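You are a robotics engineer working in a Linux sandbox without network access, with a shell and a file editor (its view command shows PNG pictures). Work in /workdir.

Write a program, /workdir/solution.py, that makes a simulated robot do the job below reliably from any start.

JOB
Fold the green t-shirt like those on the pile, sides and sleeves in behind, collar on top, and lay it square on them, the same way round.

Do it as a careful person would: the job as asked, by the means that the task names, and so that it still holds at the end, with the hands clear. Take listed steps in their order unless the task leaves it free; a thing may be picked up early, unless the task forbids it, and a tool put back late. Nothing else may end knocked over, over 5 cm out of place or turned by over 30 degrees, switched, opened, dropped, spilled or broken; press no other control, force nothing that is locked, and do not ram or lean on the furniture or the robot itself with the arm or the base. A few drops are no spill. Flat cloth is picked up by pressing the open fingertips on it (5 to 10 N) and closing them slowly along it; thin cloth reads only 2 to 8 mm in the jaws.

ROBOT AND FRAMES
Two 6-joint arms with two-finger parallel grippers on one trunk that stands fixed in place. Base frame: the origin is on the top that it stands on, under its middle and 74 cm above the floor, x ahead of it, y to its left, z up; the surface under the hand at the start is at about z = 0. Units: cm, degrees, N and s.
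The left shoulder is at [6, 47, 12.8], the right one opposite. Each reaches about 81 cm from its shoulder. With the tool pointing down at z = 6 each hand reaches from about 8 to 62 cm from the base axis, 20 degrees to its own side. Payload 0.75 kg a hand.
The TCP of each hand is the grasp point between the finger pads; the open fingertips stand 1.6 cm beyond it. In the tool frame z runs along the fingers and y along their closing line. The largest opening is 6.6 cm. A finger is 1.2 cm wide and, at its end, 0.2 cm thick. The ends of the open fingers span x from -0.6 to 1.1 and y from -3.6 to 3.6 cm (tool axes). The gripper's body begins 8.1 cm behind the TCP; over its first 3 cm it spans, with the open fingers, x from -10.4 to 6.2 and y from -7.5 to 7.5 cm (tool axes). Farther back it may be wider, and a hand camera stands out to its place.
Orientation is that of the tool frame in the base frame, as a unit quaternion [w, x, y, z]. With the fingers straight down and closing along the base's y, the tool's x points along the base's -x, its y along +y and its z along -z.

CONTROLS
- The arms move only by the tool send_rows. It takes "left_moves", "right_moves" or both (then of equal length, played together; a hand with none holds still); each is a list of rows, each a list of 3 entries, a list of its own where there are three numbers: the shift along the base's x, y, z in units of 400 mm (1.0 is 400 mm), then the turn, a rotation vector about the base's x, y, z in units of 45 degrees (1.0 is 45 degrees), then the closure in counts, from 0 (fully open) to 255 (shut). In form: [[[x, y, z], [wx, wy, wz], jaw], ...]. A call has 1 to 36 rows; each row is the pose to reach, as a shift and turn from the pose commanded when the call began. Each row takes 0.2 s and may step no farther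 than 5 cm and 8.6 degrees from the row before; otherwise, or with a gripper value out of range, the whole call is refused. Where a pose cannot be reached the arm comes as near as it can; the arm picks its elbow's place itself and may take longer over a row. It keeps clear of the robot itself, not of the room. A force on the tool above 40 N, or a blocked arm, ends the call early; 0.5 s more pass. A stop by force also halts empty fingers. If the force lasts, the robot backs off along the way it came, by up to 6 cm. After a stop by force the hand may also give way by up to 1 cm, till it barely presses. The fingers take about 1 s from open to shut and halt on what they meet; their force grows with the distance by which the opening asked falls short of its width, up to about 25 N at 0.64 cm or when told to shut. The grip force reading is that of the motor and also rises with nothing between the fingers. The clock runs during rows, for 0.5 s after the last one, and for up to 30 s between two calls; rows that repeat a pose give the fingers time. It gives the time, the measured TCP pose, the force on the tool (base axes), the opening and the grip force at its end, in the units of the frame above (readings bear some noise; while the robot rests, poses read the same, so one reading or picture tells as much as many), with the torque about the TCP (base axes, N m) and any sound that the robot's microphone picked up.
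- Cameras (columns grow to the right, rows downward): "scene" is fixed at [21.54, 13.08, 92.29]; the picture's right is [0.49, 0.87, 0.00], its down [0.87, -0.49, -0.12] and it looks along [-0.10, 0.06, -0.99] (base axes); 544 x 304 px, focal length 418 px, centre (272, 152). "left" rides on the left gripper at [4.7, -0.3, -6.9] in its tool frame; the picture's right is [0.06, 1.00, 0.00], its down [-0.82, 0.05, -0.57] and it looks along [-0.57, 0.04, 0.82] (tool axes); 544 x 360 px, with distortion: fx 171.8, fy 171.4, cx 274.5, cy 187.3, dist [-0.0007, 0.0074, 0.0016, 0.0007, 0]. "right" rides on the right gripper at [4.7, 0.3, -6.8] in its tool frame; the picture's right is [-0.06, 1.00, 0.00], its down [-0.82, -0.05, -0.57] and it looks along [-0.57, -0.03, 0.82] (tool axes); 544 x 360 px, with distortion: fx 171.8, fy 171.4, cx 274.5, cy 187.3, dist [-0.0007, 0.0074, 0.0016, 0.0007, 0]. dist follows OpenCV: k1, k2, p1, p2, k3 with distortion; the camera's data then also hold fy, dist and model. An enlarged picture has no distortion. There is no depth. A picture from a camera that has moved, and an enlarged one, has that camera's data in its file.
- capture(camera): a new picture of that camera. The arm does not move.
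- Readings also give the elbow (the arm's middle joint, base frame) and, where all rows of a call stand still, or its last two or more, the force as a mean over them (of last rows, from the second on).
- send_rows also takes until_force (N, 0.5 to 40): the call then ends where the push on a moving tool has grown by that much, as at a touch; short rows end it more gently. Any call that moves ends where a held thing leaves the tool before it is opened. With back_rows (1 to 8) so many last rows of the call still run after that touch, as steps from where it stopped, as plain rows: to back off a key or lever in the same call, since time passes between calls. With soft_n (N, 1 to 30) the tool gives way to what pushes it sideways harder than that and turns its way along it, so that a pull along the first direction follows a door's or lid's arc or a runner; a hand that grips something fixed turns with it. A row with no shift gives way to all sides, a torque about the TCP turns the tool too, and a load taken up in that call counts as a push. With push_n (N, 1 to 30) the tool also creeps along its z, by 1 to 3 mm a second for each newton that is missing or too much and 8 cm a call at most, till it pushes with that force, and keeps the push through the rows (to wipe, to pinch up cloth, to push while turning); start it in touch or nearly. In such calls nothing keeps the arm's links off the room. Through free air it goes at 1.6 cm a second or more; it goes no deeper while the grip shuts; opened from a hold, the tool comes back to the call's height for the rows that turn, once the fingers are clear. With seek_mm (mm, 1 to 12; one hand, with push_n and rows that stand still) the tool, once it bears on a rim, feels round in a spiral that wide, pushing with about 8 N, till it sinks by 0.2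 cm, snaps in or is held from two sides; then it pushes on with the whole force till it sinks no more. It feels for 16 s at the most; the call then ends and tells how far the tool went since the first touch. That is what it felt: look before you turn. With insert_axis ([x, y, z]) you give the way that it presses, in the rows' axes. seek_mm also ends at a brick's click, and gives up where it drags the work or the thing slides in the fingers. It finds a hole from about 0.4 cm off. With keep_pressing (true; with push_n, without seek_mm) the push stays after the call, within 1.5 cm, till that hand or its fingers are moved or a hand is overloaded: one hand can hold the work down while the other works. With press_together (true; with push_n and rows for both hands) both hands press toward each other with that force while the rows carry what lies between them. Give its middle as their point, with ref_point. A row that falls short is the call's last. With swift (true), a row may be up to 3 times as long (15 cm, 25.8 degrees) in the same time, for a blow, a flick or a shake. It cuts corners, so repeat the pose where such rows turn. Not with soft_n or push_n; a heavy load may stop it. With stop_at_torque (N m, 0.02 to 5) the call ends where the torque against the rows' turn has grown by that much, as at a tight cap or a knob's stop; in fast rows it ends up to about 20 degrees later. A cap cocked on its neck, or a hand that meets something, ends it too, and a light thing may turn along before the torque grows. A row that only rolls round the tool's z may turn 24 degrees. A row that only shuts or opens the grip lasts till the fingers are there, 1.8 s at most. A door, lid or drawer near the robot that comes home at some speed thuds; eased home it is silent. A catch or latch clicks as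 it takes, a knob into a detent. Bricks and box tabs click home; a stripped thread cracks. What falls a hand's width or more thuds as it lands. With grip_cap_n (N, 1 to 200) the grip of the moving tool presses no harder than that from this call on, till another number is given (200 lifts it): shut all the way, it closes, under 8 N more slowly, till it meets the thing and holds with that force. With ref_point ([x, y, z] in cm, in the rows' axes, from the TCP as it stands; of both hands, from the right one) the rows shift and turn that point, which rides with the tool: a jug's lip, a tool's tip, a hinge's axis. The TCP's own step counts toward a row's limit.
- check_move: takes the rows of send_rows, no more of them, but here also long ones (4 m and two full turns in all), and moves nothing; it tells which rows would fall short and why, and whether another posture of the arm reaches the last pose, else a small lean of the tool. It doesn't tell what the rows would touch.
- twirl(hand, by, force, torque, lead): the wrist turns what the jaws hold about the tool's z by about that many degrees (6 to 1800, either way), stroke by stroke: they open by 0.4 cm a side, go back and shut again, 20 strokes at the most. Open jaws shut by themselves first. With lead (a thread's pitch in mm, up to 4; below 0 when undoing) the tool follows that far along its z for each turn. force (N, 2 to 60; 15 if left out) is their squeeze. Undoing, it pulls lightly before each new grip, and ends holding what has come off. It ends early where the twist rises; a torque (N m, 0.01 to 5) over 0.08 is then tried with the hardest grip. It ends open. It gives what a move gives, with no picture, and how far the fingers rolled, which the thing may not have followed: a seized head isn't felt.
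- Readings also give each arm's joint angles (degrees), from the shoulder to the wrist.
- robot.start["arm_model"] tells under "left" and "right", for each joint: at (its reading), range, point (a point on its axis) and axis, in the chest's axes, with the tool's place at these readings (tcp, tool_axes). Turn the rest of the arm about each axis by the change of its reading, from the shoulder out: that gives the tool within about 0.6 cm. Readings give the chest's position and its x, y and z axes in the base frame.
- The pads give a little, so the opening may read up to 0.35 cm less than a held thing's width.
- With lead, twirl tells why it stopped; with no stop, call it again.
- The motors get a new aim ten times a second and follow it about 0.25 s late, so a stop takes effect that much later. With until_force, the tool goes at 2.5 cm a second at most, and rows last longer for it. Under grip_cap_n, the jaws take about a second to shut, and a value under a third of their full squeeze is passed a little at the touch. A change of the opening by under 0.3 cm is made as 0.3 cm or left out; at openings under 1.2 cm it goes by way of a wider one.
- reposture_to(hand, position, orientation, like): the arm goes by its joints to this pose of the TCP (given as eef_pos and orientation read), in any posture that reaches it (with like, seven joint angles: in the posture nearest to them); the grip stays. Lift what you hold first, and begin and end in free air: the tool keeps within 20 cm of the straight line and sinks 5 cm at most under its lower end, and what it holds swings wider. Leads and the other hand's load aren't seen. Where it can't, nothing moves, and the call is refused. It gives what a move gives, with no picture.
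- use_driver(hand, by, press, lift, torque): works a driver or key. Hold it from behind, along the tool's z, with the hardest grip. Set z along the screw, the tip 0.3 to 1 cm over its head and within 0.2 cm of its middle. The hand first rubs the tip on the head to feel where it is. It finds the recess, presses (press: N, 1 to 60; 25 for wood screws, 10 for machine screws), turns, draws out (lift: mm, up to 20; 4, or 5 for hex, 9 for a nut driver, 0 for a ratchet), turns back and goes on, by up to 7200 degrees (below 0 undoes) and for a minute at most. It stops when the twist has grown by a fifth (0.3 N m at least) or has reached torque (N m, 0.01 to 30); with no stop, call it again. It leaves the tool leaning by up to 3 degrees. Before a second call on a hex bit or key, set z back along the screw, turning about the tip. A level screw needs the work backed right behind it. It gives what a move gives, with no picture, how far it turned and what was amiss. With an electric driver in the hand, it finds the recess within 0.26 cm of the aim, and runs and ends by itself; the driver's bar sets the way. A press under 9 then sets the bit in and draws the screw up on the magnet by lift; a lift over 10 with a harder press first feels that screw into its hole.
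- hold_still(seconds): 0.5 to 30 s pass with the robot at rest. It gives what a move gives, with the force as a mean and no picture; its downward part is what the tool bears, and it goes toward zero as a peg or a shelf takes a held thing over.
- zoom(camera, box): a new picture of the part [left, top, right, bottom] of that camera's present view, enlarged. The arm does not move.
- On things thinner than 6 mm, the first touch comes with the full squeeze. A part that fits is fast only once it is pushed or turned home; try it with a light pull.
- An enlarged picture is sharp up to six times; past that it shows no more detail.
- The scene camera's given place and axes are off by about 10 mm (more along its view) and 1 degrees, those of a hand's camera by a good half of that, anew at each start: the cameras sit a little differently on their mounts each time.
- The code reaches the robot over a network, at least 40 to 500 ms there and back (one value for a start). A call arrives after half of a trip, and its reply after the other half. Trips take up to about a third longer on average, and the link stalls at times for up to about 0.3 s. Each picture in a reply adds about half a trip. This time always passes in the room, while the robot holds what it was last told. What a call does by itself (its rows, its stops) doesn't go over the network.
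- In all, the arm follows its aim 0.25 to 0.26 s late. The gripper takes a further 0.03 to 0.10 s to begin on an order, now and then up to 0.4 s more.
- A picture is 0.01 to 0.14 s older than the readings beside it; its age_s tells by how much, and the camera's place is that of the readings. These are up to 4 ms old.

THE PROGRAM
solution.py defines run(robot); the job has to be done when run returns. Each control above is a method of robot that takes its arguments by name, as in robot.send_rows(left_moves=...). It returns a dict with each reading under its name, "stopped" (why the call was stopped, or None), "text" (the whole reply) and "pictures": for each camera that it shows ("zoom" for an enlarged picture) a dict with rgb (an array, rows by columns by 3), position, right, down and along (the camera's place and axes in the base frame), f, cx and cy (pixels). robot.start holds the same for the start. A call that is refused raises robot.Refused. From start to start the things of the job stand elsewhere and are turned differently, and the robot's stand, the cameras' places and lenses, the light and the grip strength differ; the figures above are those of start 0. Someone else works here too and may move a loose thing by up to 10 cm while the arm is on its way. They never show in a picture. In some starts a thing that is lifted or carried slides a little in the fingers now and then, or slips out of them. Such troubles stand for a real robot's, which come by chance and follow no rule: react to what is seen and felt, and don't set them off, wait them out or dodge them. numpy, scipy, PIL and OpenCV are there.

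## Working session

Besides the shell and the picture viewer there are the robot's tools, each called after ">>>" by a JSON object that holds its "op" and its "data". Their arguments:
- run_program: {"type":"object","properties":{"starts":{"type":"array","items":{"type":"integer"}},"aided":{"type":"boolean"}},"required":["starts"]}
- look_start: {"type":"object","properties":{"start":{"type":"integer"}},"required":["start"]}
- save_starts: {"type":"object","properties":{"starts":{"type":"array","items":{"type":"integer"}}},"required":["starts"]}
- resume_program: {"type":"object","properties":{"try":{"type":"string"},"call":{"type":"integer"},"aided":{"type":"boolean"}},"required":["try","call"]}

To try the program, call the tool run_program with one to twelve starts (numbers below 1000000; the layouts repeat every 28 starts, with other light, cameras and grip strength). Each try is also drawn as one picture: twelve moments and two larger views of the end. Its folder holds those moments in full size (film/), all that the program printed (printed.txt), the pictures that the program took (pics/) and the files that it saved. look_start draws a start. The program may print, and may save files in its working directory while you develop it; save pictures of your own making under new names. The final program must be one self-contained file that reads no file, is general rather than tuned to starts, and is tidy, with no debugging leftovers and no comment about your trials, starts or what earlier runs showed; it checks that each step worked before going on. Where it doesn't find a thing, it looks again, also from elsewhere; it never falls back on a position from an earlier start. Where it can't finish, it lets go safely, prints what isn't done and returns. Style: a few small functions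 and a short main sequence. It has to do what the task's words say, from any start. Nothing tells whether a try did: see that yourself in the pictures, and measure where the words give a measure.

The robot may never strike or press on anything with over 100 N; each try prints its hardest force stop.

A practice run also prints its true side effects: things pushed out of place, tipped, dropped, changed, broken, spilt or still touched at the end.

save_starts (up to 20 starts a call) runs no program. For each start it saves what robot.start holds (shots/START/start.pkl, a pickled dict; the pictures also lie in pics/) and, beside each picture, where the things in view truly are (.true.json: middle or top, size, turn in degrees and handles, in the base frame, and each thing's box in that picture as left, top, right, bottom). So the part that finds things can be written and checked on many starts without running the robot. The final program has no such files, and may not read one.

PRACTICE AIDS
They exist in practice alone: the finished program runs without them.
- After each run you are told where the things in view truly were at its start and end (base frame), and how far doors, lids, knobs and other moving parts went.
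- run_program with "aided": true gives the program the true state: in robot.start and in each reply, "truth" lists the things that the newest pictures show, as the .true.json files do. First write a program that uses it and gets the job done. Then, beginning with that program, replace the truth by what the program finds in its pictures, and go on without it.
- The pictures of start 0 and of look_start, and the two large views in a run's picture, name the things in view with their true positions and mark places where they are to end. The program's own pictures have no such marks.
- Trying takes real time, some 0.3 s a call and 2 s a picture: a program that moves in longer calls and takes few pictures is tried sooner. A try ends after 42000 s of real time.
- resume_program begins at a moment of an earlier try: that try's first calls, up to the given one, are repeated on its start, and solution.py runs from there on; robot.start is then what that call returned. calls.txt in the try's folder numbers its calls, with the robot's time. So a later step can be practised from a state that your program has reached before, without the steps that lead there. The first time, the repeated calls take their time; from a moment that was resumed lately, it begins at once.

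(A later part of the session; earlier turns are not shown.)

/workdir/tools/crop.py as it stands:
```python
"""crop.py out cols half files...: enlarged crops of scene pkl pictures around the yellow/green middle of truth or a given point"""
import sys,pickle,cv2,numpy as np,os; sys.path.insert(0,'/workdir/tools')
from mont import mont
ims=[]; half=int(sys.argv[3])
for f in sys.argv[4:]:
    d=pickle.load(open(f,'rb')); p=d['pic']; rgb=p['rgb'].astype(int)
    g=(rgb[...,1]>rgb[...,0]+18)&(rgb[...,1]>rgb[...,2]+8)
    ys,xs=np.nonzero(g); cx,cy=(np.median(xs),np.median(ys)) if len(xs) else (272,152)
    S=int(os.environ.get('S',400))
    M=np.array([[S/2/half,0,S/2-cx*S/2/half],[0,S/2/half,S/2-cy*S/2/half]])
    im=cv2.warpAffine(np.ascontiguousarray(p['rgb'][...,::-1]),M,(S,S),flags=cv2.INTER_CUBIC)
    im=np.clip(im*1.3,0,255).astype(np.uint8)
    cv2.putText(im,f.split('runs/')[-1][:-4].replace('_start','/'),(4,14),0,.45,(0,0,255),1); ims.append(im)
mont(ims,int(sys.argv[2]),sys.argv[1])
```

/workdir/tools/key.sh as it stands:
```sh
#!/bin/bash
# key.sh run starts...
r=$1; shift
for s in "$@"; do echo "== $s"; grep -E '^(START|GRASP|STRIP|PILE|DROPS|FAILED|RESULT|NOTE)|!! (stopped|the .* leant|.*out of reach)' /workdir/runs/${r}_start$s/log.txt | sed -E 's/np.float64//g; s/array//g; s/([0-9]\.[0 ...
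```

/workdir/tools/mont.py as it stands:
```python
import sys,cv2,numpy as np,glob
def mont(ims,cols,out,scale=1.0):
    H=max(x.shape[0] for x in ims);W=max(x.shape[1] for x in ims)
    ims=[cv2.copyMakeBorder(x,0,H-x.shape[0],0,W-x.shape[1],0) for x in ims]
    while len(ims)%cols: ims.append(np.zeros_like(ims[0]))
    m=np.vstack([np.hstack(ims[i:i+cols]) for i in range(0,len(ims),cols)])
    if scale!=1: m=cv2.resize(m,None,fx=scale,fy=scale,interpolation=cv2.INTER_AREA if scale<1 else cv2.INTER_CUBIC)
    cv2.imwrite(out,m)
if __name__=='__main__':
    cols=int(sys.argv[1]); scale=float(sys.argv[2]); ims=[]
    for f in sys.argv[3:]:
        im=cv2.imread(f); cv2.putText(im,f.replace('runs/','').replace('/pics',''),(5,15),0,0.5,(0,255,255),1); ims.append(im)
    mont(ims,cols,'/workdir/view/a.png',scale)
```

>>> {"op": "run_program", "data": {"starts": [1,22,25,10,14,27,3,5,23,7,9,4], "aided": true}}

```text
start 1: the program ran to its end; ended at 150 s after 85 calls; force stops 0; side effects: none; picture: runs/015_start1/film.png
truly, at the start (base frame, cm): green t-shirt middle [12.4, 19.2, 2.6], its own corners (two of the hem, then the upper outer ends) [[15.8, 14.4, 0.6], [10.7, 15.9, 0.2], [15.4, 20.9, 0.1], [-1.8, 15.9, 0.7]], the middle of its top edge [7.7, 22.3, 0.2], 20% lying open; folded yellow t-shirt middle [6.1, -25.1, 3.1], turned -77.0 degrees; folded red t-shirt middle [7.4, -25.0, 1.0], turned -80.0 degrees
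truly, at the end (base frame, cm): green t-shirt middle [9.4, -24.6, 5.3], its own corners (two of the hem, then the upper outer ends) [[17.1, -11.4, 0.6], [20.8, -26.7, 1.5], [20.3, -31.7, 1.5], [15.8, -16.6, 4.6]], the middle of its top edge [19.1, -24.4, 6.1], 30% lying open; folded yellow t-shirt middle [6.1, -25.3, 3.1], turned -76.0 degrees

start 22: the program ran to its end; ended at 158 s after 83 calls; force stops 0; side effects: child tee is still touched; picture: runs/015_start22/film.png
truly, at the start (base frame, cm): green t-shirt middle [17.1, 15.3, 2.6], its own corners (two of the hem, then the upper outer ends) [[19.0, 9.6, 0.6], [14.5, 12.6, 0.2], [20.5, 16.1, 0.1], [2.5, 16.2, 0.7]], the middle of its top edge [13.6, 19.6, 0.2], 21% lying open; folded yellow t-shirt middle [4.8, -24.3, 3.1], turned -90.0 degrees; folded red t-shirt middle [5.8, -25.1, 1.0], turned -92.0 degrees
truly, at the end (base frame, cm): green t-shirt middle [7.8, -25.7, 5.2], its own corners (two of the hem, then the upper outer ends) [[20.9, -17.2, 0.2], [16.1, -37.2, 0.4], [12.4, -27.3, 4.6], [16.2, -11.0, 0.3]], the middle of its top edge [15.6, -25.3, 6.0], 30% lying open; folded yellow t-shirt middle [4.8, -24.3, 3.1], turned -90.0 degrees; folded red t-shirt middle [5.8, -25.1, 1.0], turned -92.0 degrees

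start 25: the program ran to its end; ended at 157 s after 120 calls; force stops 0; side effects: child tee is still touched; picture: runs/015_start25/film.png
truly, at the start (base frame, cm): green t-shirt middle [13.8, 14.1, 2.6], its own corners (two of the hem, then the upper outer ends) [[17.2, 9.3, 0.6], [12.1, 10.8, 0.2], [16.8, 15.8, 0.1], [-0.4, 10.8, 0.7]], the middle of its top edge [9.1, 17.2, 0.2], 21% lying open
truly, at the end (base frame, cm): green t-shirt middle [0.3, -25.0, 5.2], its own corners (two of the hem, then the upper outer ends) [[16.4, -14.7, 3.2], [8.1, -36.9, 6.1], [6.1, -33.7, 6.8], [5.6, -26.3, 4.7]], the middle of its top edge [10.6, -26.3, 4.8], 32% lying open

start 10: the program ran to its end; ended at 151 s after 83 calls; force stops 0; side effects: none; picture: runs/015_start10/film.png
truly, at the start (base frame, cm): green t-shirt middle [22.9, 14.1, 2.6], its own corners (two of the hem, then the upper outer ends) [[25.9, 8.9, 0.6], [20.9, 10.9, 0.2], [26.1, 15.5, 0.1], [8.5, 12.0, 0.7]], the middle of its top edge [18.6, 17.6, 0.2], 20% lying open
truly, at the end (base frame, cm): green t-shirt middle [23.1, -11.6, 4.6], its own corners (two of the hem, then the upper outer ends) [[35.0, -6.5, 4.9], [35.3, -21.4, 0.3], [29.8, -23.4, 0.6], [29.4, -8.7, 4.7]], the middle of its top edge [33.0, -12.8, 4.9], 34% lying open; folded yellow t-shirt middle [22.8, -10.2, 3.1], turned -90.0 degrees; folded red t-shirt middle [23.5, -11.0, 1.0], turned -93.0 degrees

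start 14: the program ran to its end; ended at 138 s after 85 calls; force stops 0; side effects: none; picture: runs/015_start14/film.png
truly, at the start (base frame, cm): green t-shirt middle [23.1, 14.1, 2.6], its own corners (two of the hem, then the upper outer ends) [[23.2, 8.2, 0.6], [19.8, 12.4, 0.2], [26.6, 13.8, 0.1], [9.5, 19.4, 0.7]], the middle of its top edge [21.0, 19.3, 0.2], 20% lying open; folded yellow t-shirt middle [21.9, -15.9, 3.1], turned -119.0 degrees; folded red t-shirt middle [22.4, -16.6, 1.0], turned -122.0 degrees
truly, at the end (base frame, cm): green t-shirt middle [21.5, -16.8, 5.1], its own corners (two of the hem, then the upper outer ends) [[35.4, -19.8, 3.8], [22.8, -32.5, 0.4], [24.5, -26.2, 4.9], [28.7, -15.0, 5.1]], the middle of its top edge [32.0, -20.6, 4.8], 32% lying open; folded yellow t-shirt middle [22.0, -16.1, 3.1], turned -119.0 degrees; folded red t-shirt middle [22.4, -16.6, 1.0], turned -121.0 degrees

start 27: the program ran to its end; ended at 140 s after 83 calls; force stops 0; side effects: none; picture: runs/015_start27/film.png
truly, at the start (base frame, cm): green t-shirt middle [12.5, 18.4, 2.6], its own corners (two of the hem, then the upper outer ends) [[12.4, 12.4, 0.6], [9.2, 16.7, 0.2], [16.0, 18.0, 0.1], [-0.9, 24.2, 0.7]], the middle of its top edge [10.6, 23.6, 0.2], 20% lying open; folded yellow t-shirt middle [22.2, -13.9, 3.1], turned -70.0 degrees; folded red t-shirt middle [23.5, -13.8, 1.0], turned -72.0 degrees
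truly, at the end (base frame, cm): green t-shirt middle [22.8, -15.2, 5.1], its own corners (two of the hem, then the upper outer ends) [[33.8, -4.1, 2.4], [35.4, -24.4, 0.2], [29.5, -17.7, 4.8], [28.9, -15.6, 5.1]], the middle of its top edge [32.7, -12.7, 4.8], 31% lying open; folded yellow t-shirt middle [22.3, -14.0, 3.1], turned -69.0 degrees; folded red t-shirt middle [23.6, -13.8, 1.0], turned -72.0 degrees

start 3: the program ran to its end; ended at 112 s after 63 calls; force stops 0; side effects: none; picture: runs/015_start3/film.png
truly, at the start (base frame, cm): green t-shirt middle [20.1, 19.0, 2.6], its own corners (two of the hem, then the upper outer ends) [[23.3, 13.9, 0.6], [18.2, 15.8, 0.2], [23.3, 20.5, 0.1], [5.7, 16.5, 0.7]], the middle of its top edge [15.7, 22.3, 0.2], 20% lying open; folded yellow t-shirt middle [13.9, -25.1, 3.1], turned -90.0 degrees; folded red t-shirt middle [14.8, -26.0, 1.0], turned -93.0 degrees
truly, at the end (base frame, cm): green t-shirt middle [30.8, 11.0, 0.7], its own corners (two of the hem, then the upper outer ends) [[6.2, 7.8, 0.2], [9.0, -1.1, 0.2], [43.1, 17.8, 0.6], [42.6, 7.1, 0.1]], the middle of its top edge [51.9, 16.1, 0.2], 51% lying open; folded yellow t-shirt middle [13.9, -25.1, 3.1], turned -90.0 degrees; folded red t-shirt middle [14.8, -26.0, 1.0], turned -93.0 degrees
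Not done: the right hand cannot get there

start 5: the program ran to its end; ended at 136 s after 83 calls; force stops 0; side effects: none; picture: runs/015_start5/film.png
truly, at the start (base frame, cm): green t-shirt middle [22.3, 19.6, 2.6], its own corners (two of the hem, then the upper outer ends) [[24.4, 14.0, 0.6], [19.8, 16.9, 0.2], [25.7, 20.5, 0.1], [7.7, 20.0, 0.7]], the middle of its top edge [18.6, 23.8, 0.2], 20% lying open; folded yellow t-shirt middle [17.0, -21.8, 3.1], turned -61.0 degrees; folded red t-shirt middle [18.3, -21.9, 1.0], turned -63.0 degrees
truly, at the end (base frame, cm): green t-shirt middle [16.9, -23.0, 4.9], its own corners (two of the hem, then the upper outer ends) [[25.0, -6.2, 0.2], [30.5, -23.4, 4.8], [21.7, -19.5, 4.7], [17.0, -15.5, 4.7]], the middle of its top edge [25.3, -21.1, 4.7], 32% lying open; folded yellow t-shirt middle [16.0, -21.3, 3.1], turned -66.0 degrees; folded red t-shirt middle [17.4, -21.4, 1.0], turned -69.0 degrees

start 23: the program ran to its end; ended at 139 s after 83 calls; force stops 0; side effects: none; picture: runs/015_start23/film.png
truly, at the start (base frame, cm): green t-shirt middle [20.2, 9.8, 2.6], its own corners (two of the hem, then the upper outer ends) [[22.7, 4.4, 0.6], [17.9, 6.8, 0.2], [23.5, 10.9, 0.1], [5.6, 9.0, 0.7]], the middle of its top edge [16.1, 13.6, 0.2], 20% lying open; folded yellow t-shirt middle [21.0, -22.3, 3.1], turned -62.0 degrees; folded red t-shirt middle [22.3, -22.5, 1.0], turned -65.0 degrees
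truly, at the end (base frame, cm): green t-shirt middle [23.0, -22.4, 4.5], its own corners (two of the hem, then the upper outer ends) [[27.4, -8.0, 0.7], [37.5, -26.2, 1.0], [35.1, -23.7, 5.2], [22.3, -6.6, 0.1]], the middle of its top edge [34.1, -21.6, 6.0], 35% lying open; folded yellow t-shirt middle [21.0, -22.3, 3.1], turned -62.0 degrees

start 7: the program ran to its end; ended at 193 s after 97 calls; force stops 0; side effects: child tee is still touched; picture: runs/015_start7/film.png
truly, at the start (base frame, cm): green t-shirt middle [21.0, 11.6, 2.6], its own corners (two of the hem, then the upper outer ends) [[20.9, 5.6, 0.6], [17.7, 9.9, 0.2], [24.5, 11.2, 0.1], [7.6, 17.4, 0.7]], the middle of its top edge [19.1, 16.8, 0.2], 20% lying open; folded yellow t-shirt middle [14.2, -24.4, 3.1], turned -115.0 degrees; folded red t-shirt middle [14.7, -25.0, 1.0], turned -118.0 degrees
truly, at the end (base frame, cm): green t-shirt middle [12.9, -25.8, 5.1], its own corners (two of the hem, then the upper outer ends) [[27.7, -26.1, 3.4], [19.0, -39.9, 3.7], [17.3, -30.9, 4.7], [18.1, -27.5, 4.6]], the middle of its top edge [22.1, -28.5, 5.0], 32% lying open; folded yellow t-shirt middle [13.6, -24.5, 3.1], turned -112.0 degrees; folded red t-shirt middle [14.4, -25.4, 1.0], turned -114.0 degrees
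the hem does not lie flat
the hem does not lie flat
the hem does not lie flat

start 9: the program ran to its end; ended at 144 s after 83 calls; force stops 0; side effects: child tee is still touched; picture: runs/015_start9/film.png
truly, at the start (base frame, cm): green t-shirt middle [15.3, 11.5, 2.6], its own corners (two of the hem, then the upper outer ends) [[15.1, 5.5, 0.6], [12.0, 9.9, 0.2], [18.8, 11.0, 0.1], [2.0, 17.4, 0.7]], the middle of its top edge [13.5, 16.7, 0.2], 21% lying open; folded yellow t-shirt middle [11.1, -21.7, 3.1], turned -109.0 degrees
truly, at the end (base frame, cm): green t-shirt middle [9.5, -22.7, 5.2], its own corners (two of the hem, then the upper outer ends) [[25.8, -22.9, 3.1], [16.8, -36.3, 2.6], [14.5, -23.7, 4.8], [12.1, -25.7, 4.7]], the middle of its top edge [18.2, -25.7, 4.7], 30% lying open; folded yellow t-shirt middle [11.1, -21.8, 3.1], turned -107.0 degrees; folded red t-shirt middle [11.7, -22.9, 1.0], turned -110.0 degrees

start 4: the program ran to its end; ended at 136 s after 75 calls; force stops 0; side effects: child tee is still touched; picture: runs/015_start4/film.png
truly, at the start (base frame, cm): green t-shirt middle [17.2, 16.9, 2.6], its own corners (two of the hem, then the upper outer ends) [[20.2, 11.7, 0.6], [15.2, 13.7, 0.2], [20.4, 18.3, 0.1], [2.8, 14.9, 0.7]], the middle of its top edge [12.9, 20.4, 0.2], 20% lying open; folded yellow t-shirt middle [14.2, -25.5, 3.1], turned -104.0 degrees
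truly, at the end (base frame, cm): green t-shirt middle [19.2, -33.3, 9.2], its own corners (two of the hem, then the upper outer ends) [[30.3, -28.3, 0.1], [20.1, -42.9, 0.6], [22.7, -34.8, 8.2], [21.3, -36.5, 4.8]], the middle of its top edge [23.2, -38.4, 2.3], 15% lying open; folded yellow t-shirt middle [14.2, -25.5, 3.1], turned -104.0 degrees; folded red t-shirt middle [15.0, -26.8, 1.0], turned -107.0 degrees
Not done: the cloth slipped from the fingers
```

```bash
cd /workdir; tools/key.sh 015 1 22 25 10 14 27 3 5 23 7 9 4 | grep -v '^PILE' | awk '/^GRASP/{g=$0; if ($0 ~ /left.*right/) print; next} {print}' | sed 's/\.0\b//g; s/Oblong//; s/middle=//'; S=420 python3 tools/crop.py view/a.png 4 85 $(for s in 1 22 25 10 14 27 5 23 7 9; do ls runs/015_start$s/*_end_scene.pkl; done) runs/015_start4/*failed*.pkl runs/015_start3/*failed*.pkl
```

```text
== 1
START 1 {'INSET': 3}
STRIP (([26.55, 10.81]), up=([0.97, 0.22]), length=(46.64), width=(18.71), sticks_out=(1.27))
DROPS {'left': [-2, -19, 5, -102, -28, -30], 'right': [-2, -33, 5, 72, -36, -5]} 0.04
GRASP {'left': ([28.1, 17.2, 0.5, -76.8, 6.4, -27.3], [0.1, -0.3, -0.1], 0.36), 'right': ([30.1, 10.1, 0.7, 103.2, -9.1, 38.9], [0.1, 0.4, 0.5], 0.46)}
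== 22
START 22 {'INSET': 4, 'FORCE': 12}
STRIP (([28.38, 11.47]), up=([0.97, 0.21]), length=(47.27), width=(18.80), sticks_out=(1.80))
DROPS {'left': [-2, -18, 5, -108, -28, -28], 'right': [-3, -30, 5, 68, -34, 7]} 0.01
GRASP {'left': ([29.6, 15.7, 0.5, -77.9, 5.9, -27.4], [0.7, -0.3, -0.4], 0.29), 'right': ([31.5, 7.7, 0.8, 102.1, -9.3, 43], [0.2, 0.7, -0.8], 0.64)}
 !! right hand out of reach, approached as far as the arm can: row 7 (row 7: the arm would meet the robot's body; short by 0.8 cm and 0 degrees)
 !! right hand out of reach, approached as far as the arm can: row 1 (row 1: the arm would meet the robot's body; short by 1.8 cm and 4 degrees)
== 25
START 25 {'INSET': 2.5, 'PEEL': 14}
STRIP (([28.06, 11.36]), up=([0.97 , 0.20]), length=(47.93), width=(19.88), sticks_out=(0.78))
DROPS {'left': [-8, -17, 5, -116, -43, -16], 'right': [-10, -31, 5, 51, -37, 3]} 0.72
GRASP {'left': ([29.4, 17.5, 0.5, -78.3, 5.7, -27.4], [0.2, -0.1, 0.7], 0.8), 'right': ([31.6, 4, 0.5, 101.7, -5.7, 27.4], [-0.1, 0.5, -0], 0.47)}
 !! left hand out of reach, approached as far as the arm can: row 1 (row 1: the arm is stretched; short by 0 cm and 5 degrees)
== 10
START 10 {'INSET': 3, 'PEEL': 14, 'FIRST_LINE': 1}
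 !! right hand out of reach, approached as far as the arm can: row 12 (row 12: joint 5 at its end (1 is at the shoulder); short by 0.5 cm and 0 degrees)
STRIP (([27.55, 16.94]), up=([0.97, 0.21]), length=(46.89), width=(20.56), sticks_out=(0.56))
DROPS {'left': [13, -2, 5, -106, -10, -37], 'right': [14, -17, 5, 74, -25, -4]} 0
GRASP {'left': ([27.4, 22.2, 0.5, -77.5, 6.1, -27.3], [0.4, -0.2, 0.1], 0.72), 'right': ([32, 10.6, 0.5, 102.5, -6.1, 27.3], [-0, 0.6, 0.5], 0.7)}
== 14
START 14 {'INSET': 4, 'BRUSH': 3}
STRIP (([28.13, 11.06]), up=([0.98, 0.19]), length=(46.91), width=(20.13), sticks_out=(0.49))
DROPS {'left': [17, -5, 5, -134, 10, -34], 'right': [11, -17, 5, 46, -24, 8]} 0
GRASP {'left': ([30.1, 17.7, 0.5, -78.5, 5.6, -27.4], [0.2, -0.2, 0.4], 0.48), 'right': ([31.2, 6.8, 0.6, 101.5, -7.1, 35.3], [0.3, 0.3, -0.3], 0.36)}
== 27
START 27 {'INSET': 2.5, 'FORCE': 12, 'TAUT': 5}
STRIP (([26.92, 12.75]), up=([0.97, 0.22]), length=(47.84), width=(19.18), sticks_out=(2.11))
DROPS {'left': [12, -10, 5, -83, -4, -38], 'right': [16, -23, 5, 97, -24, -14]} 0
GRASP {'left': ([29, 18.2, 0.5, -77, 6.3, -27.3], [0.3, -0.7, 0.2], 0.48), 'right': ([31.5, 7, 0.5, 103, -6.3, 27.3], [0.4, 0.7, 0.2], 0.36)}
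== 3
START 3 {'INSET': 5, 'FIRST_LINE': 1}
STRIP (([30.21 , 11.31]), up=([0.97, 0.20]), length=(47.16), width=(19.41), sticks_out=(0.62))
DROPS {'left': [4, -21, 5, -104, -8, -37], 'right': [3, -30, 5, 74, -28, 7]} 0.04
FAILED the right hand cannot get there
== 5
START 5 {'INSET': 3, 'FORCE': 12, 'PEEL': 14}
STRIP (([30.39, 10.46]), up=([0.97, 0.21]), length=(49.20), width=(20.30), sticks_out=(0.63))
DROPS {'left': [6, -21, 5, -76, -4, -39], 'right': [11, -30, 5, 102, -30, -10]} 0
GRASP {'left': ([29.6, 17.1, 0.5, -77.8, 5.9, -27.4], [0.4, -0.5, 0.7], 0.44), 'right': ([31.7, 9.5, 0.7, 102.2, -8.5, 39.1], [0.5, 0.4, 0.3], 0.4)}
== 23
START 23 {'INSET': 2.5, 'CROSS_OPENING': 3.4}
STRIP (([28.55, 10.23]), up=([0.97, 0.23]), length=(47.75), width=(19.54), sticks_out=(0.51))
DROPS {'left': [10, -20, 5, -76, -2, -39], 'right': [16, -31, 5, 103, -24, -18]} 0
GRASP {'left': ([27.8, 17.3, 0.5, -76.3, 6.6, -27.2], [0.3, -0.2, 0.2], 0.43), 'right': ([30.5, 6.3, 0.6, 103.7, -7.6, 31.1], [0.1, 0.2, 0.1], 0.43)}
== 7
START 7 {'INSET': 3, 'FIRST_LINE': 1, 'TAUT': 1}
 !! right hand out of reach, approached as far as the arm can: row 1 (row 1: the arm can't take that pose from this posture; short by 0 cm and 3 degrees)
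STRIP (([28.31, 10.88]), up=([0.97, 0.20]), length=(46.85), width=(19.68), sticks_out=(0.49))
DROPS {'left': [8, -14, 5, -131, -13, -37], 'right': [2, -27, 5, 49, -24, 7]} 0
GRASP {'left': ([27.9, 15.5, 0.5, -78.1, 5.8, -27.4], [0.4, -0.2, 0.2], 0.46), 'right': ([30.6, 4.2, 0.5, 101.9, -5.8, 27.4], [0.3, 0.5, 0.6], 0.47)}
== 9
START 9 {'INSET': 4, 'FIRST_LINE': 1, 'PEEL': 14, 'CROSS_OPENING': 5.5}
STRIP (([29.92, 8.31]), up=([0.97, 0.23]), length=(47.29), width=(19.37), sticks_out=(0.91))
DROPS {'left': [5, -13, 5, -124, -23, -30], 'right': [0, -23, 5, 55, -24, 8]} 0.04
GRASP {'left': ([29.1, 15.6, 0.5, -76.6, 6.5, -27.2], [0.2, -0.2, 0.1], 0.65), 'right': ([31.2, 6.9, 0.7, 103.4, -9.3, 38.9], [0.4, 0.5, -0.2], 0.7)}
== 4
START 4 {'INSET': 3, 'BRUSH': 3, 'TAUT': 5}
STRIP (([27.13, 10.26 ]), up=([0.98, 0.18]), length=(47.27), width=(18.83), sticks_out=(2.04))
DROPS {'left': [8, -16, 5, -118, -13, -36], 'right': [4, -31, 5, 62, -25, 1]} 0
GRASP {'left': ([29.6, 16.8, 0.5, -79.2, 5.2, -27.5], [0.4, -0.2, 0.3], 0.72), 'right': ([32.5, 6, 0.5, 100.8, -5.2, 27.5], [0.1, 0.5, 0.6], 0.44)}
 !! stopped in row 8 (left hand): the held thing left the tool; the commanded pose is now the measured one
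FAILED the cloth slipped from the fingers
```

View /workdir/view/a.png

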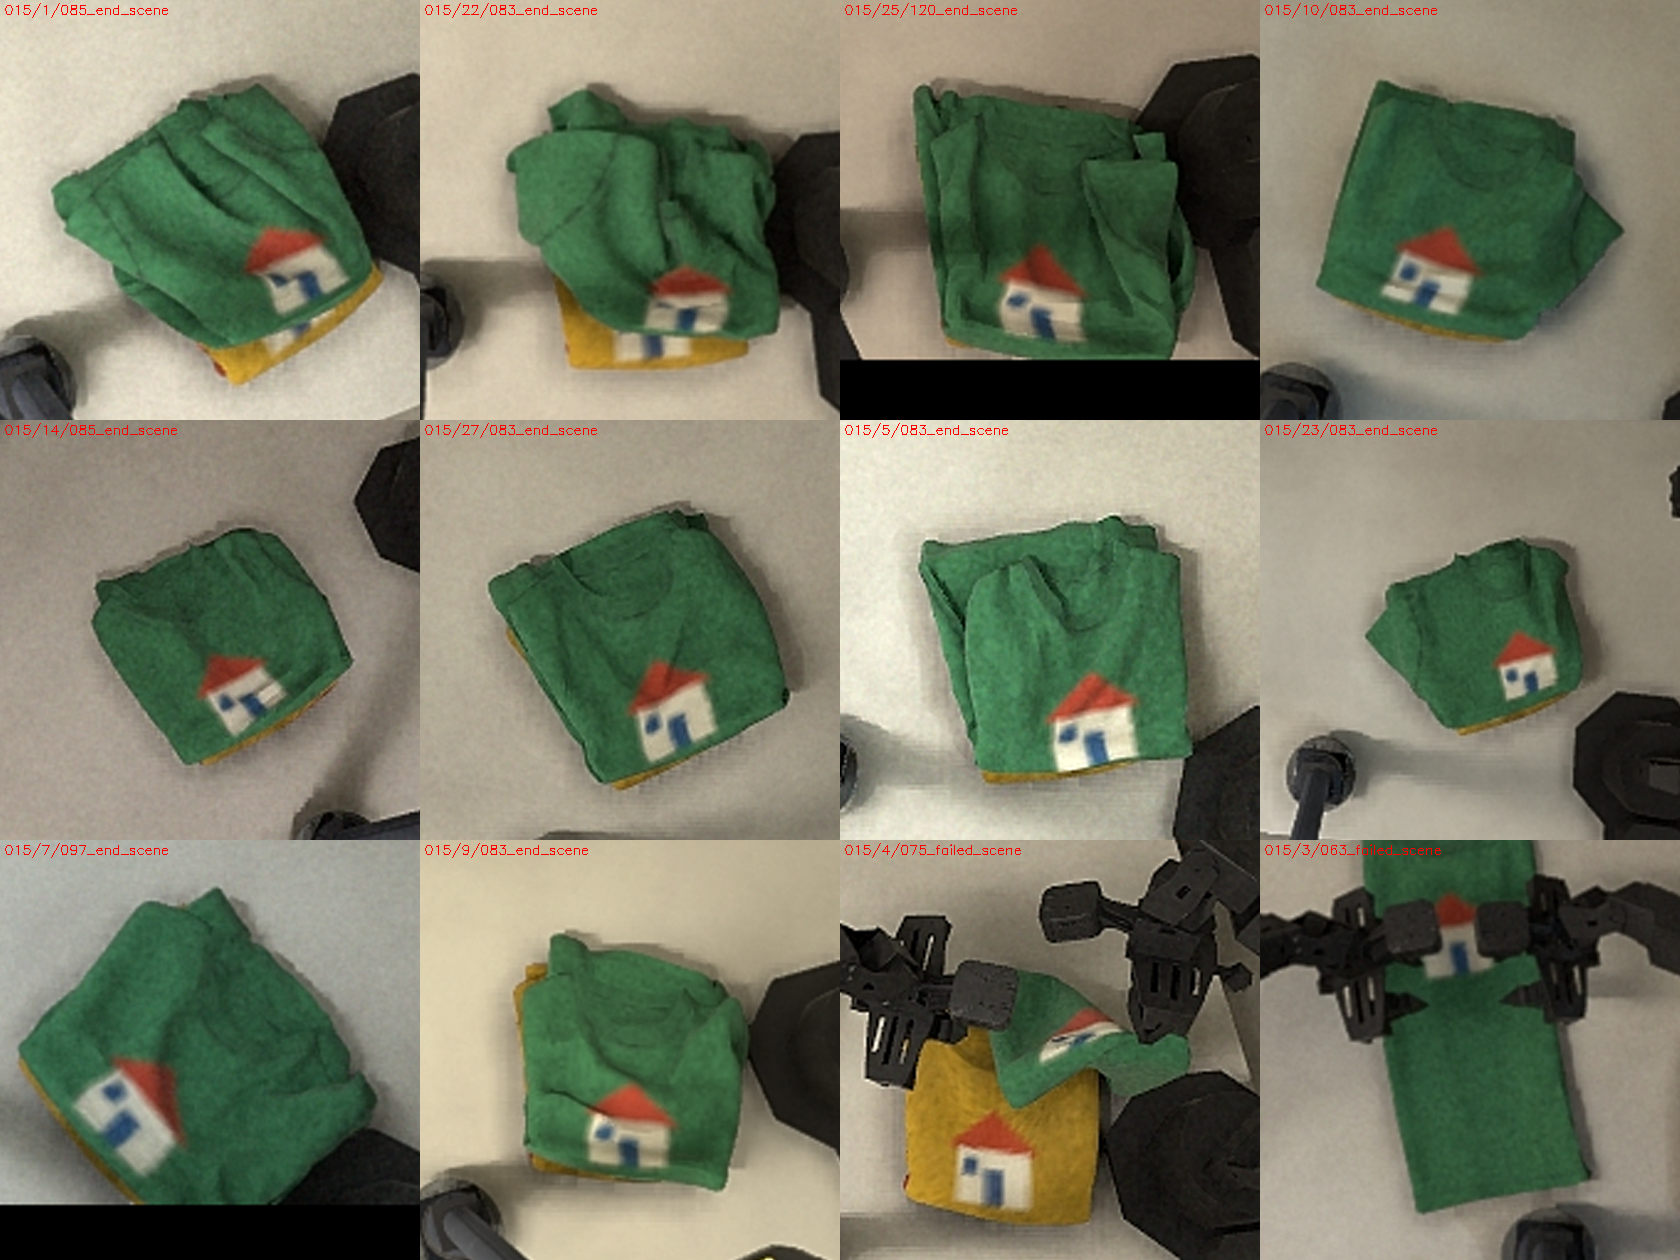

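```bash
cd /workdir && f=""; for s in 27 10 22 5; do for n in pinched hang carry half placed; do f="$f $(ls runs/015_start$s/*_${n}_scene.pkl)"; done; done; S=340 python3 tools/crop.py view/a.png 5 120 $f
```

```text
(no output)
```

View /workdir/view/a.png

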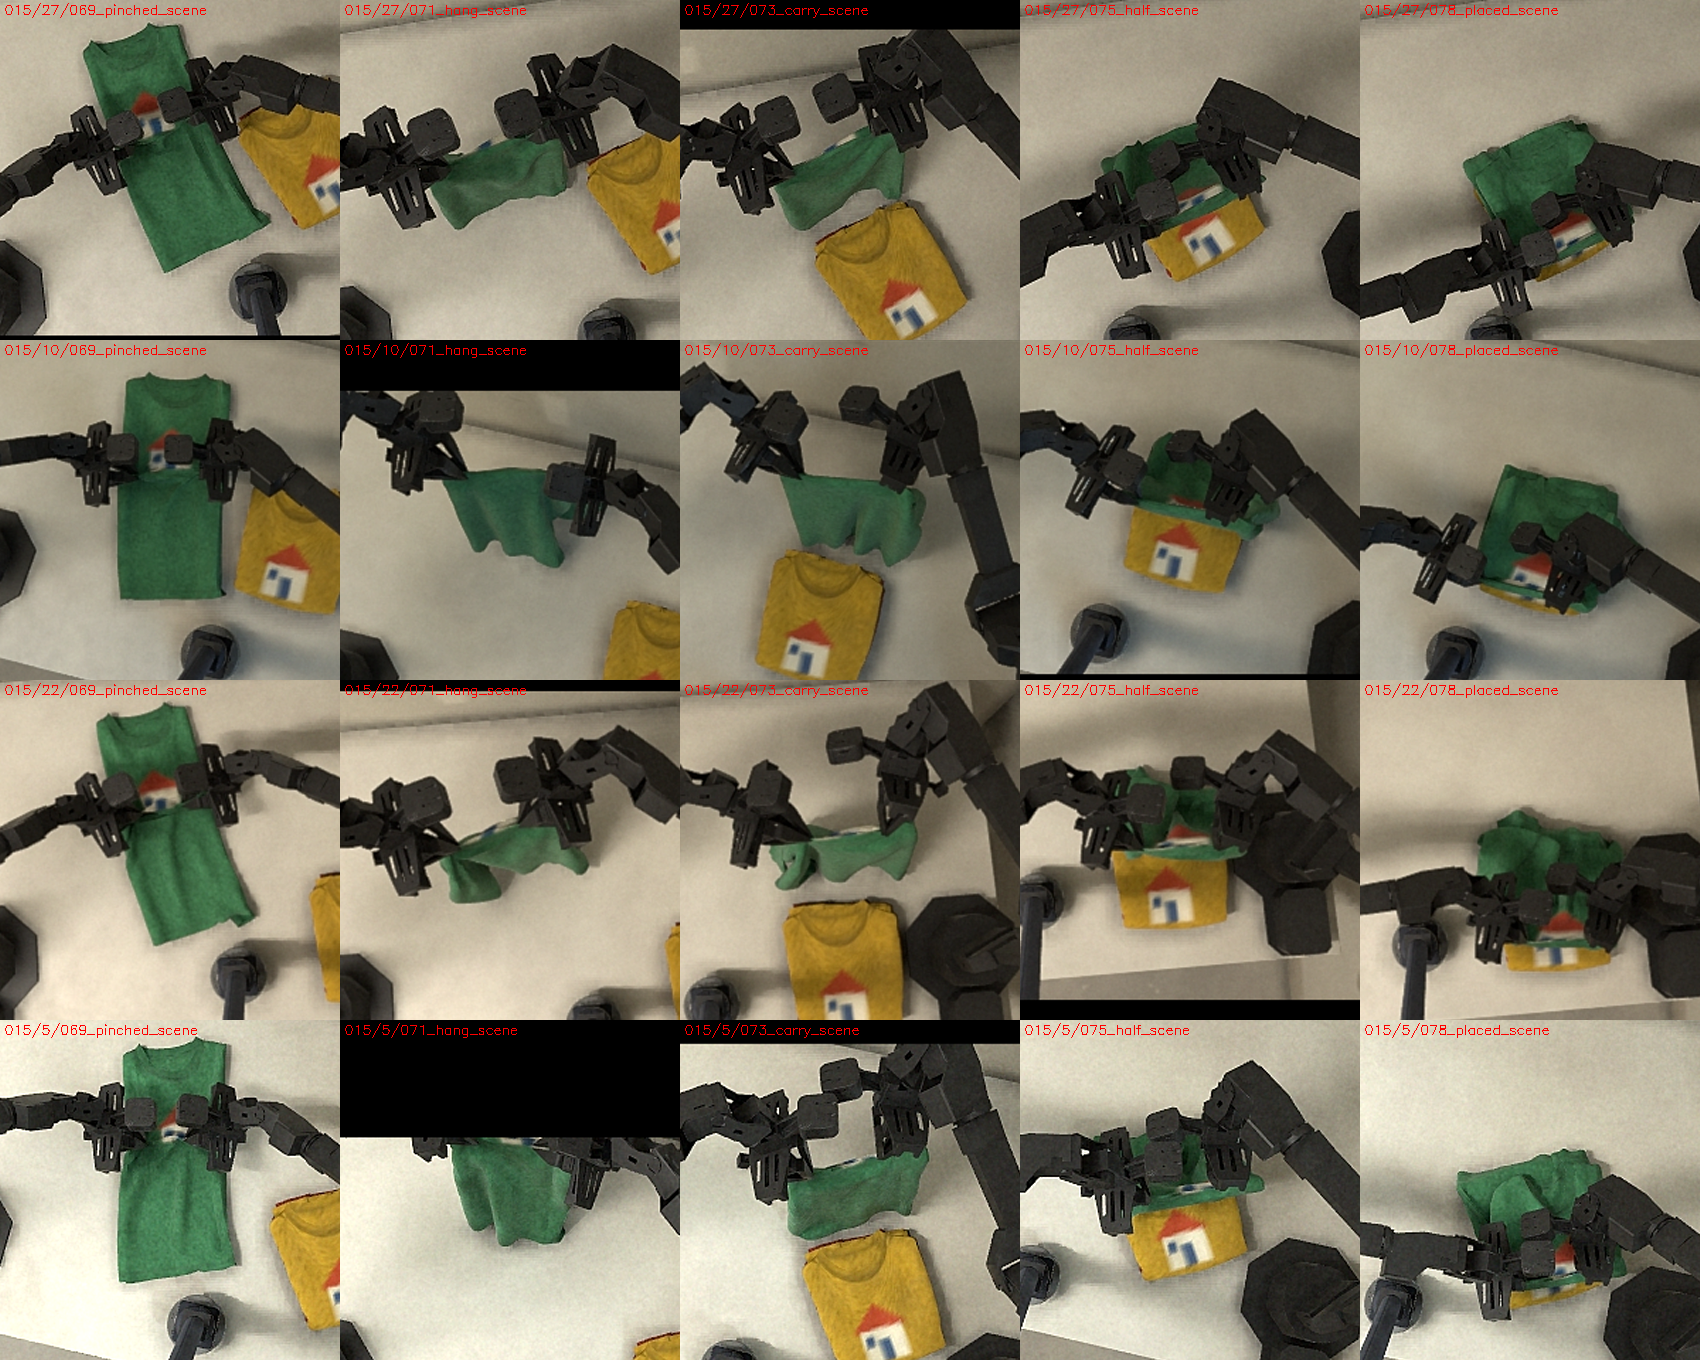

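```bash
cd /workdir && f=""; for s in 4 5 6 22; do for n in pinched carry placed end; do f="$f $(ls runs/012_start$s/*_${n}_scene.pkl)"; done; done; S=400 python3 tools/crop.py view/a.png 4 110 $f; for s in 3 27; do grep -o 't=[0-9.]* real=[0-9/]*' runs/015_start$s/log.txt | awk 'NR%4==0' | tr '\n' ';'; echo; done
```

```text
t=11.2 real=3/27;t=28.5 real=226/482;t=38.8 real=55/825;t=52.9 real=38/1366;t=64.2 real=47/1689;t=85.4 real=47/2444;t=98.8 real=12/2638;t=110.0 real=12/2687;
t=8.8 real=2/24;t=28.8 real=217/560;t=39.3 real=49/904;t=56.1 real=29/1563;t=65.7 real=66/1890;t=89.0 real=107/2949;t=100.4 real=6/3133;t=109.3 real=6/3162;t=119.7 real=152/3470;t=129.1 real=44/3856;t=139.7 real=11/4040;
```

View /workdir/view/a.png

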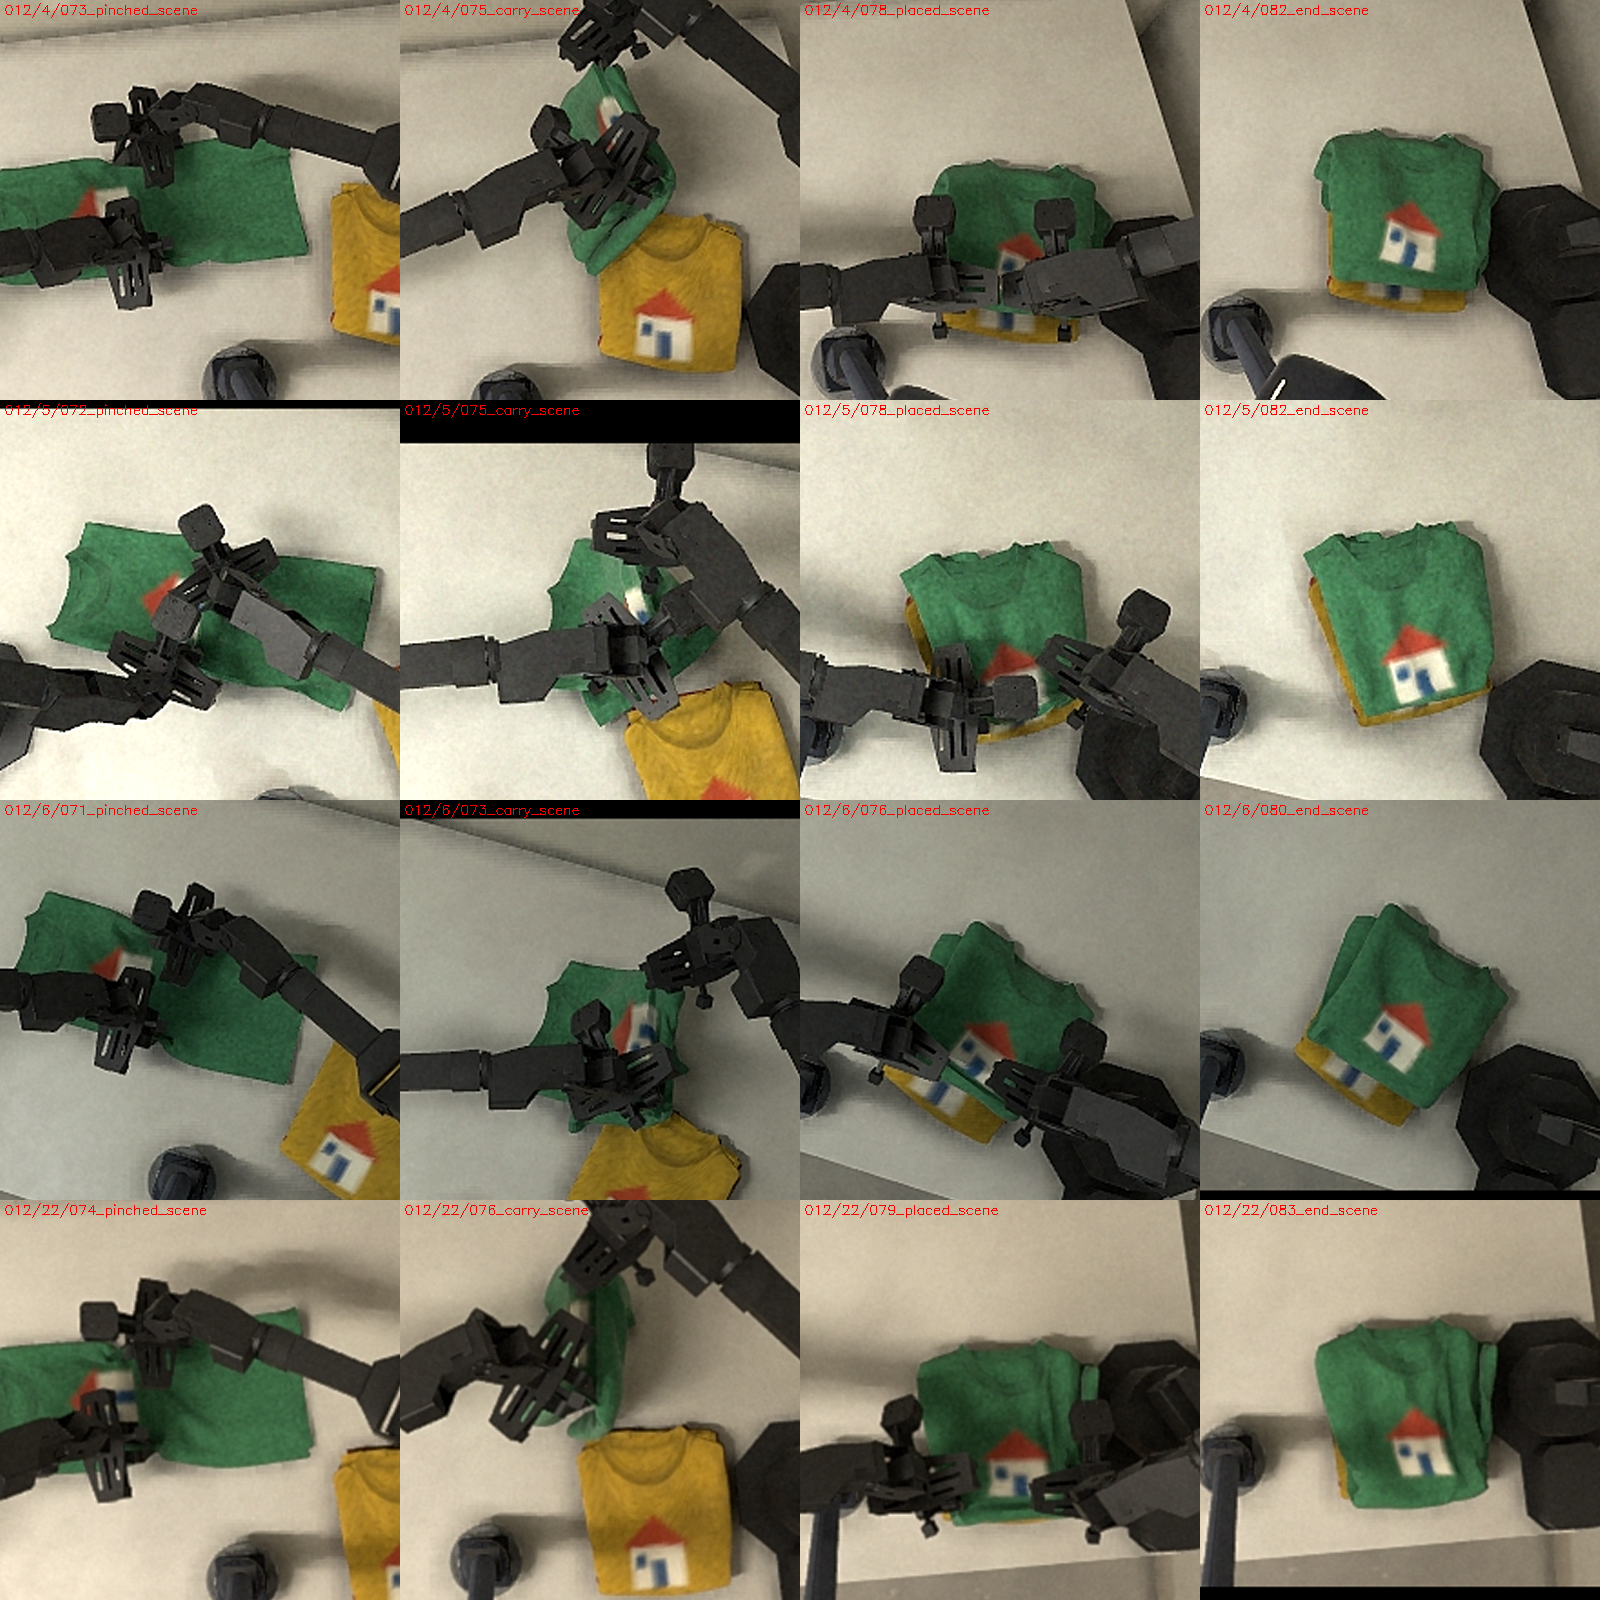

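```bash
cd /workdir && tools/key.sh 012 1 2 3 4 5 6 9 12 25 23 22 | grep -v '^PILE' | awk '/^GRASP/{if ($0 ~ /left.*right/) print; next} /^(START|STRIP)/{print}' | sed 's/\.0\b//g; s/Oblong//; s/middle=//' | cut -c1-210; sed -n '/^def lay_on_pile/,/^def run/p' src_012/e_steps.py; sed -n '/^def fold_sides/,/^def /p' src_012/e_steps.py
```

```text
START 1 {'CROSS': {'left': (-15, 30), 'right': (45, 30)}, 'INSET': 2.8, 'CARRY_HEIGHT': 11, 'SIDE': 42}
STRIP (([24.96, 10.32]), up=([-0.03, 0.99]), length=(46.72), width=(18.69), sticks_out=(0.45))
START 2 {'CROSS': {'left': (-15, 30), 'right': (45, 30)}, 'INSET': 2.8, 'CARRY_HEIGHT': 22, 'FORCE': 12}
STRIP (([26.45, 11.81]), up=([0.06, 0.99]), length=(46.28), width=(19.42), sticks_out=(1.47))
GRASP {'left': ([21.2, 13.2, 1.9, -18.5, 28.4, -9.5], [0.5, -0.3, 0.4], 0.79), 'right': ([35.7, 13, 1.9, 41.5, 27, 23.8], [-0.6, 1, 0.6], 0.57)}
START 3 {'CROSS': {'left': (90, -18), 'right': (90, 30)}, 'INSET': 2.2, 'CARRY_HEIGHT': 11}
STRIP (([28.87, 12.07]), up=([-0.00, 0.99]), length=(47.32), width=(19.92), sticks_out=(0.55))
START 4 {'CROSS': {'left': (90, -18), 'right': (90, 30)}, 'INSET': 1.2, 'CARRY_HEIGHT': 22, 'SIDE': 42}
STRIP (([25.43, 9.85]), up=([-0.02, 0.99]), length=(47.25), width=(18.75), sticks_out=(2.15))
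GRASP {'left': ([19.7, 11.1, 1.7, 91.3, 0.4, -18], [0.2, -0.2, -0.1], 0.32), 'right': ([36, 12.8, 1.9, 91.3, -0.8, 36], [-0.7, 0.6, 0.5], 0.32)}
START 5 {'CROSS': {'left': (-15, 30), 'right': (45, 30)}, 'INSET': 2.8, 'CARRY_HEIGHT': 15, 'SHOVE': 2, 'LINE_TWIST': 20}
STRIP (([29.66, 15.70]), up=([0.01, 0.99]), length=(48.39), width=(19.30), sticks_out=(0.85))
GRASP {'left': ([19.6, 17.6, 1.9, -15.8, 28.9, -8.2], [0.2, -0.2, 0], 0.8), 'right': ([35.6, 17.6, 1.9, 44.2, 30.1, 29.3], [-0.6, 0.9, -0], 0.44)}
START 6 {'CROSS': {'left': (90, -18), 'right': (90, 30)}, 'INSET': 1.2, 'CARRY_HEIGHT': 15, 'FORCE': 12, 'LINE_TWIST': 20}
STRIP (([28.43, 10.97]), up=([0.00, 0.99]), length=(47.50), width=(19.92), sticks_out=(1.15))
GRASP {'left': ([18.3, 11.2, 1.7, 89.7, -0.1, -18], [0.8, -0.4, 0.5], 0.39), 'right': ([35.5, 13.8, 1.9, 89.7, 0.2, 36], [-0.5, 0.8, -0.7], 0.6)}
START 9 {'CROSS': {'left': (90, -18), 'right': (90, 30)}, 'INSET': 2.3, 'CARRY_HEIGHT': 15, 'SIDE': 42, 'CROSS_OPENING': 6.6}
STRIP (([28.21, 10.13]), up=([0.01, 0.99]), length=(47.23), width=(20.54), sticks_out=(1.22))
GRASP {'left': ([19.4, 13.4, 1.7, 89.2, -0.3, -18], [1.2, 0, 0.1], 0.65), 'right': ([34.7, 14.5, 1.9, 89.2, 0.5, 36], [-2, 0.9, 0.1], 0.61)}
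START 12 {'CROSS': {'left': (-15, 30), 'right': (45, 30)}, 'INSET': 2, 'CARRY_HEIGHT': 22, 'SHOVE': 2}
STRIP (([26.50, 17.51]), up=([0.01, 0.99]), length=(46.96), width=(19.71), sticks_out=(0.70))
GRASP {'left': ([19, 14, 1.9, -15.7, 28.9, -8.1], [0.2, -0.2, 0.6], 0.65), 'right': ([36.3, 15.6, 1.9, 44.3, 30, 29.4], [-0.5, 0.5, -0], 0.44)}
START 25 {'CROSS': {'left': (90, -18), 'right': (90, 30)}, 'INSET': 1.2, 'CARRY_HEIGHT': 11}
STRIP (([26.49, 12.86]), up=([0.02 , 0.99]), length=(47.60), width=(20.05), sticks_out=(0.78))
GRASP {'left': ([17.6, 12.2, 1.7, 88.6, -0.4, -18], [0.3, -0.2, 0.7], 0.5), 'right': ([35.8, 12.9, 1.9, 88.6, 0.9, 36], [-0.5, 0.6, -0.3], 0.45)}
START 23 {'CROSS': {'left': (-15, 30), 'right': (45, 30)}, 'INSET': 2, 'CARRY_HEIGHT': 11, 'SIDE': 44, 'FORCE': 12, 'LINE_TWIST': 20}
STRIP (([27.79 , 18.18]), up=([0.00 , 0.99]), length=(46.68), width=(20.47), sticks_out=(1.02))
START 22 {'CROSS': {'left': (90, -18), 'right': (90, 30)}, 'INSET': 2.2, 'CARRY_HEIGHT': 22, 'SIDE': 44, 'FORCE': 12, 'LINE_TWIST': 20}
STRIP (([25.38, 11.74]), up=([0.03, 0.99]), length=(47.36), width=(20.09), sticks_out=(1.28))
GRASP {'left': ([18.8, 13.1, 1.7, 88.2, -0.6, -18], [0.5, -0.3, -0.5], 0.61), 'right': ([34.6, 13, 1.9, 88.2, 0.9, 30], [-0.7, 1.1, -0.6], 0.38)}
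def lay_on_pile(arms):
    strip_view, strip = survey(arms, find_folded, 'left', (28, 16), z=1)
    say('STRIP', strip) #DBG
    pile_view, pile = survey(arms, find_pile, 'right', (16, -22), 'pile', PILE_TOP - 0.6)
    say('PILE', pile) #DBG
    half = strip.width / 2 - INSET
    fold = strip.middle + (strip.length / 2 - FOLD_AT) * strip.up
    end = pile.middle - FOLD_BACK * pile.up
    places = {h: (fold + s * half * left_of(strip.up), end + s * half * left_of(pile.up)) for h, s in zip(HANDS, (1, -1))}
    yaw = {h: CROSS[h][0] - 90 + bearing(pile.up) for h in HANDS}
    arms.set_jaws(HANDS, CROSS_OPENING, now=False)
    arms.move({'left': pose((26, -2), 22, yaw['left']), 'right': pose((28, -32), 22, yaw['right'])})
    drops = line_up(arms, pile_view, {h: places[h][1] for h in HANDS}, lambda hand, xy: release_poses(hand, xy, yaw[hand]))
    say('DROPS', {h: p.round().tolist() for h, p in drops.items()}) #DBG
    arms.move({h: shifted(p, (8, 0), 12) for h, p in drops.items()})
    grips = pinch(arms, strip_view, {h: (places[h][0], CROSS[h][0] + bearing(strip.up) - 90, CROSS[h][1]) for h in HANDS},
                  CROSS_OPENING, 0.1, FORCE, above=1.5)
    if not grips:
        raise Failed('the strip could not be picked up')
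    snap(arms, 'scene', 'pinched') #DBG
    shift = sum(pile_view.expected_offset(h, end) for h in HANDS) / 2
    carry(arms, grips, drops, strip, pile._replace(middle=pile.middle - shift))
    snap(arms, 'scene', 'placed') #DBG
    arms.set_jaws(HANDS, 3)
    arms.move({h: shifted(arms.aim[h], -SHOVE * pile.up, 0.6) for h in HANDS},
              {h: shifted(arms.aim[h], -SHOVE * pile.up - 4 * rotation(arms.aim[h]).apply([0, 0, 1])[:2], 8) for h in HANDS},
              {h: shifted(arms.aim[h], (12, 0), 15) for h in HANDS},
              {'left': pose((30, 14), 28, -50), 'right': pose((36, -38), 26, 0)})
    park(arms, *HANDS)


def run(robot):
def fold_sides(arms, hem_y):
    """Hangs the shirt by one fold line and lays it down in an S, so that both sides lie behind."""
    y, near = hem_y + 1.7 + SIDE / 2, 15.5
    arms.move(both(36, 24, y, SIDE - 3), both(47, 45, y, SIDE, 20), {'rows': 3}, trust=0)
    snap(arms, 'scene', 'sidehang') #DBG
    arms.move(both(47, 35, y, SIDE, 20), both(26, 30.5, y, SIDE), both(19.5, WIDTH + 3.5, y, SIDE, step=3),
              both(near, WIDTH + 2.2, y, SIDE, step=3), both(near + 0.5 * WIDTH, 0.6 * WIDTH + 2, y, SIDE, step=3),
              both(near + 0.85 * WIDTH, 0.25 * WIDTH + 2.4, y, SIDE, step=3),
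              both(near + WIDTH, 3, y, SIDE, step=2), trust=0)
    release(arms, HANDS, NARROW)
    park(arms, *HANDS)


def release_poses(hand, xy, yaw):
```

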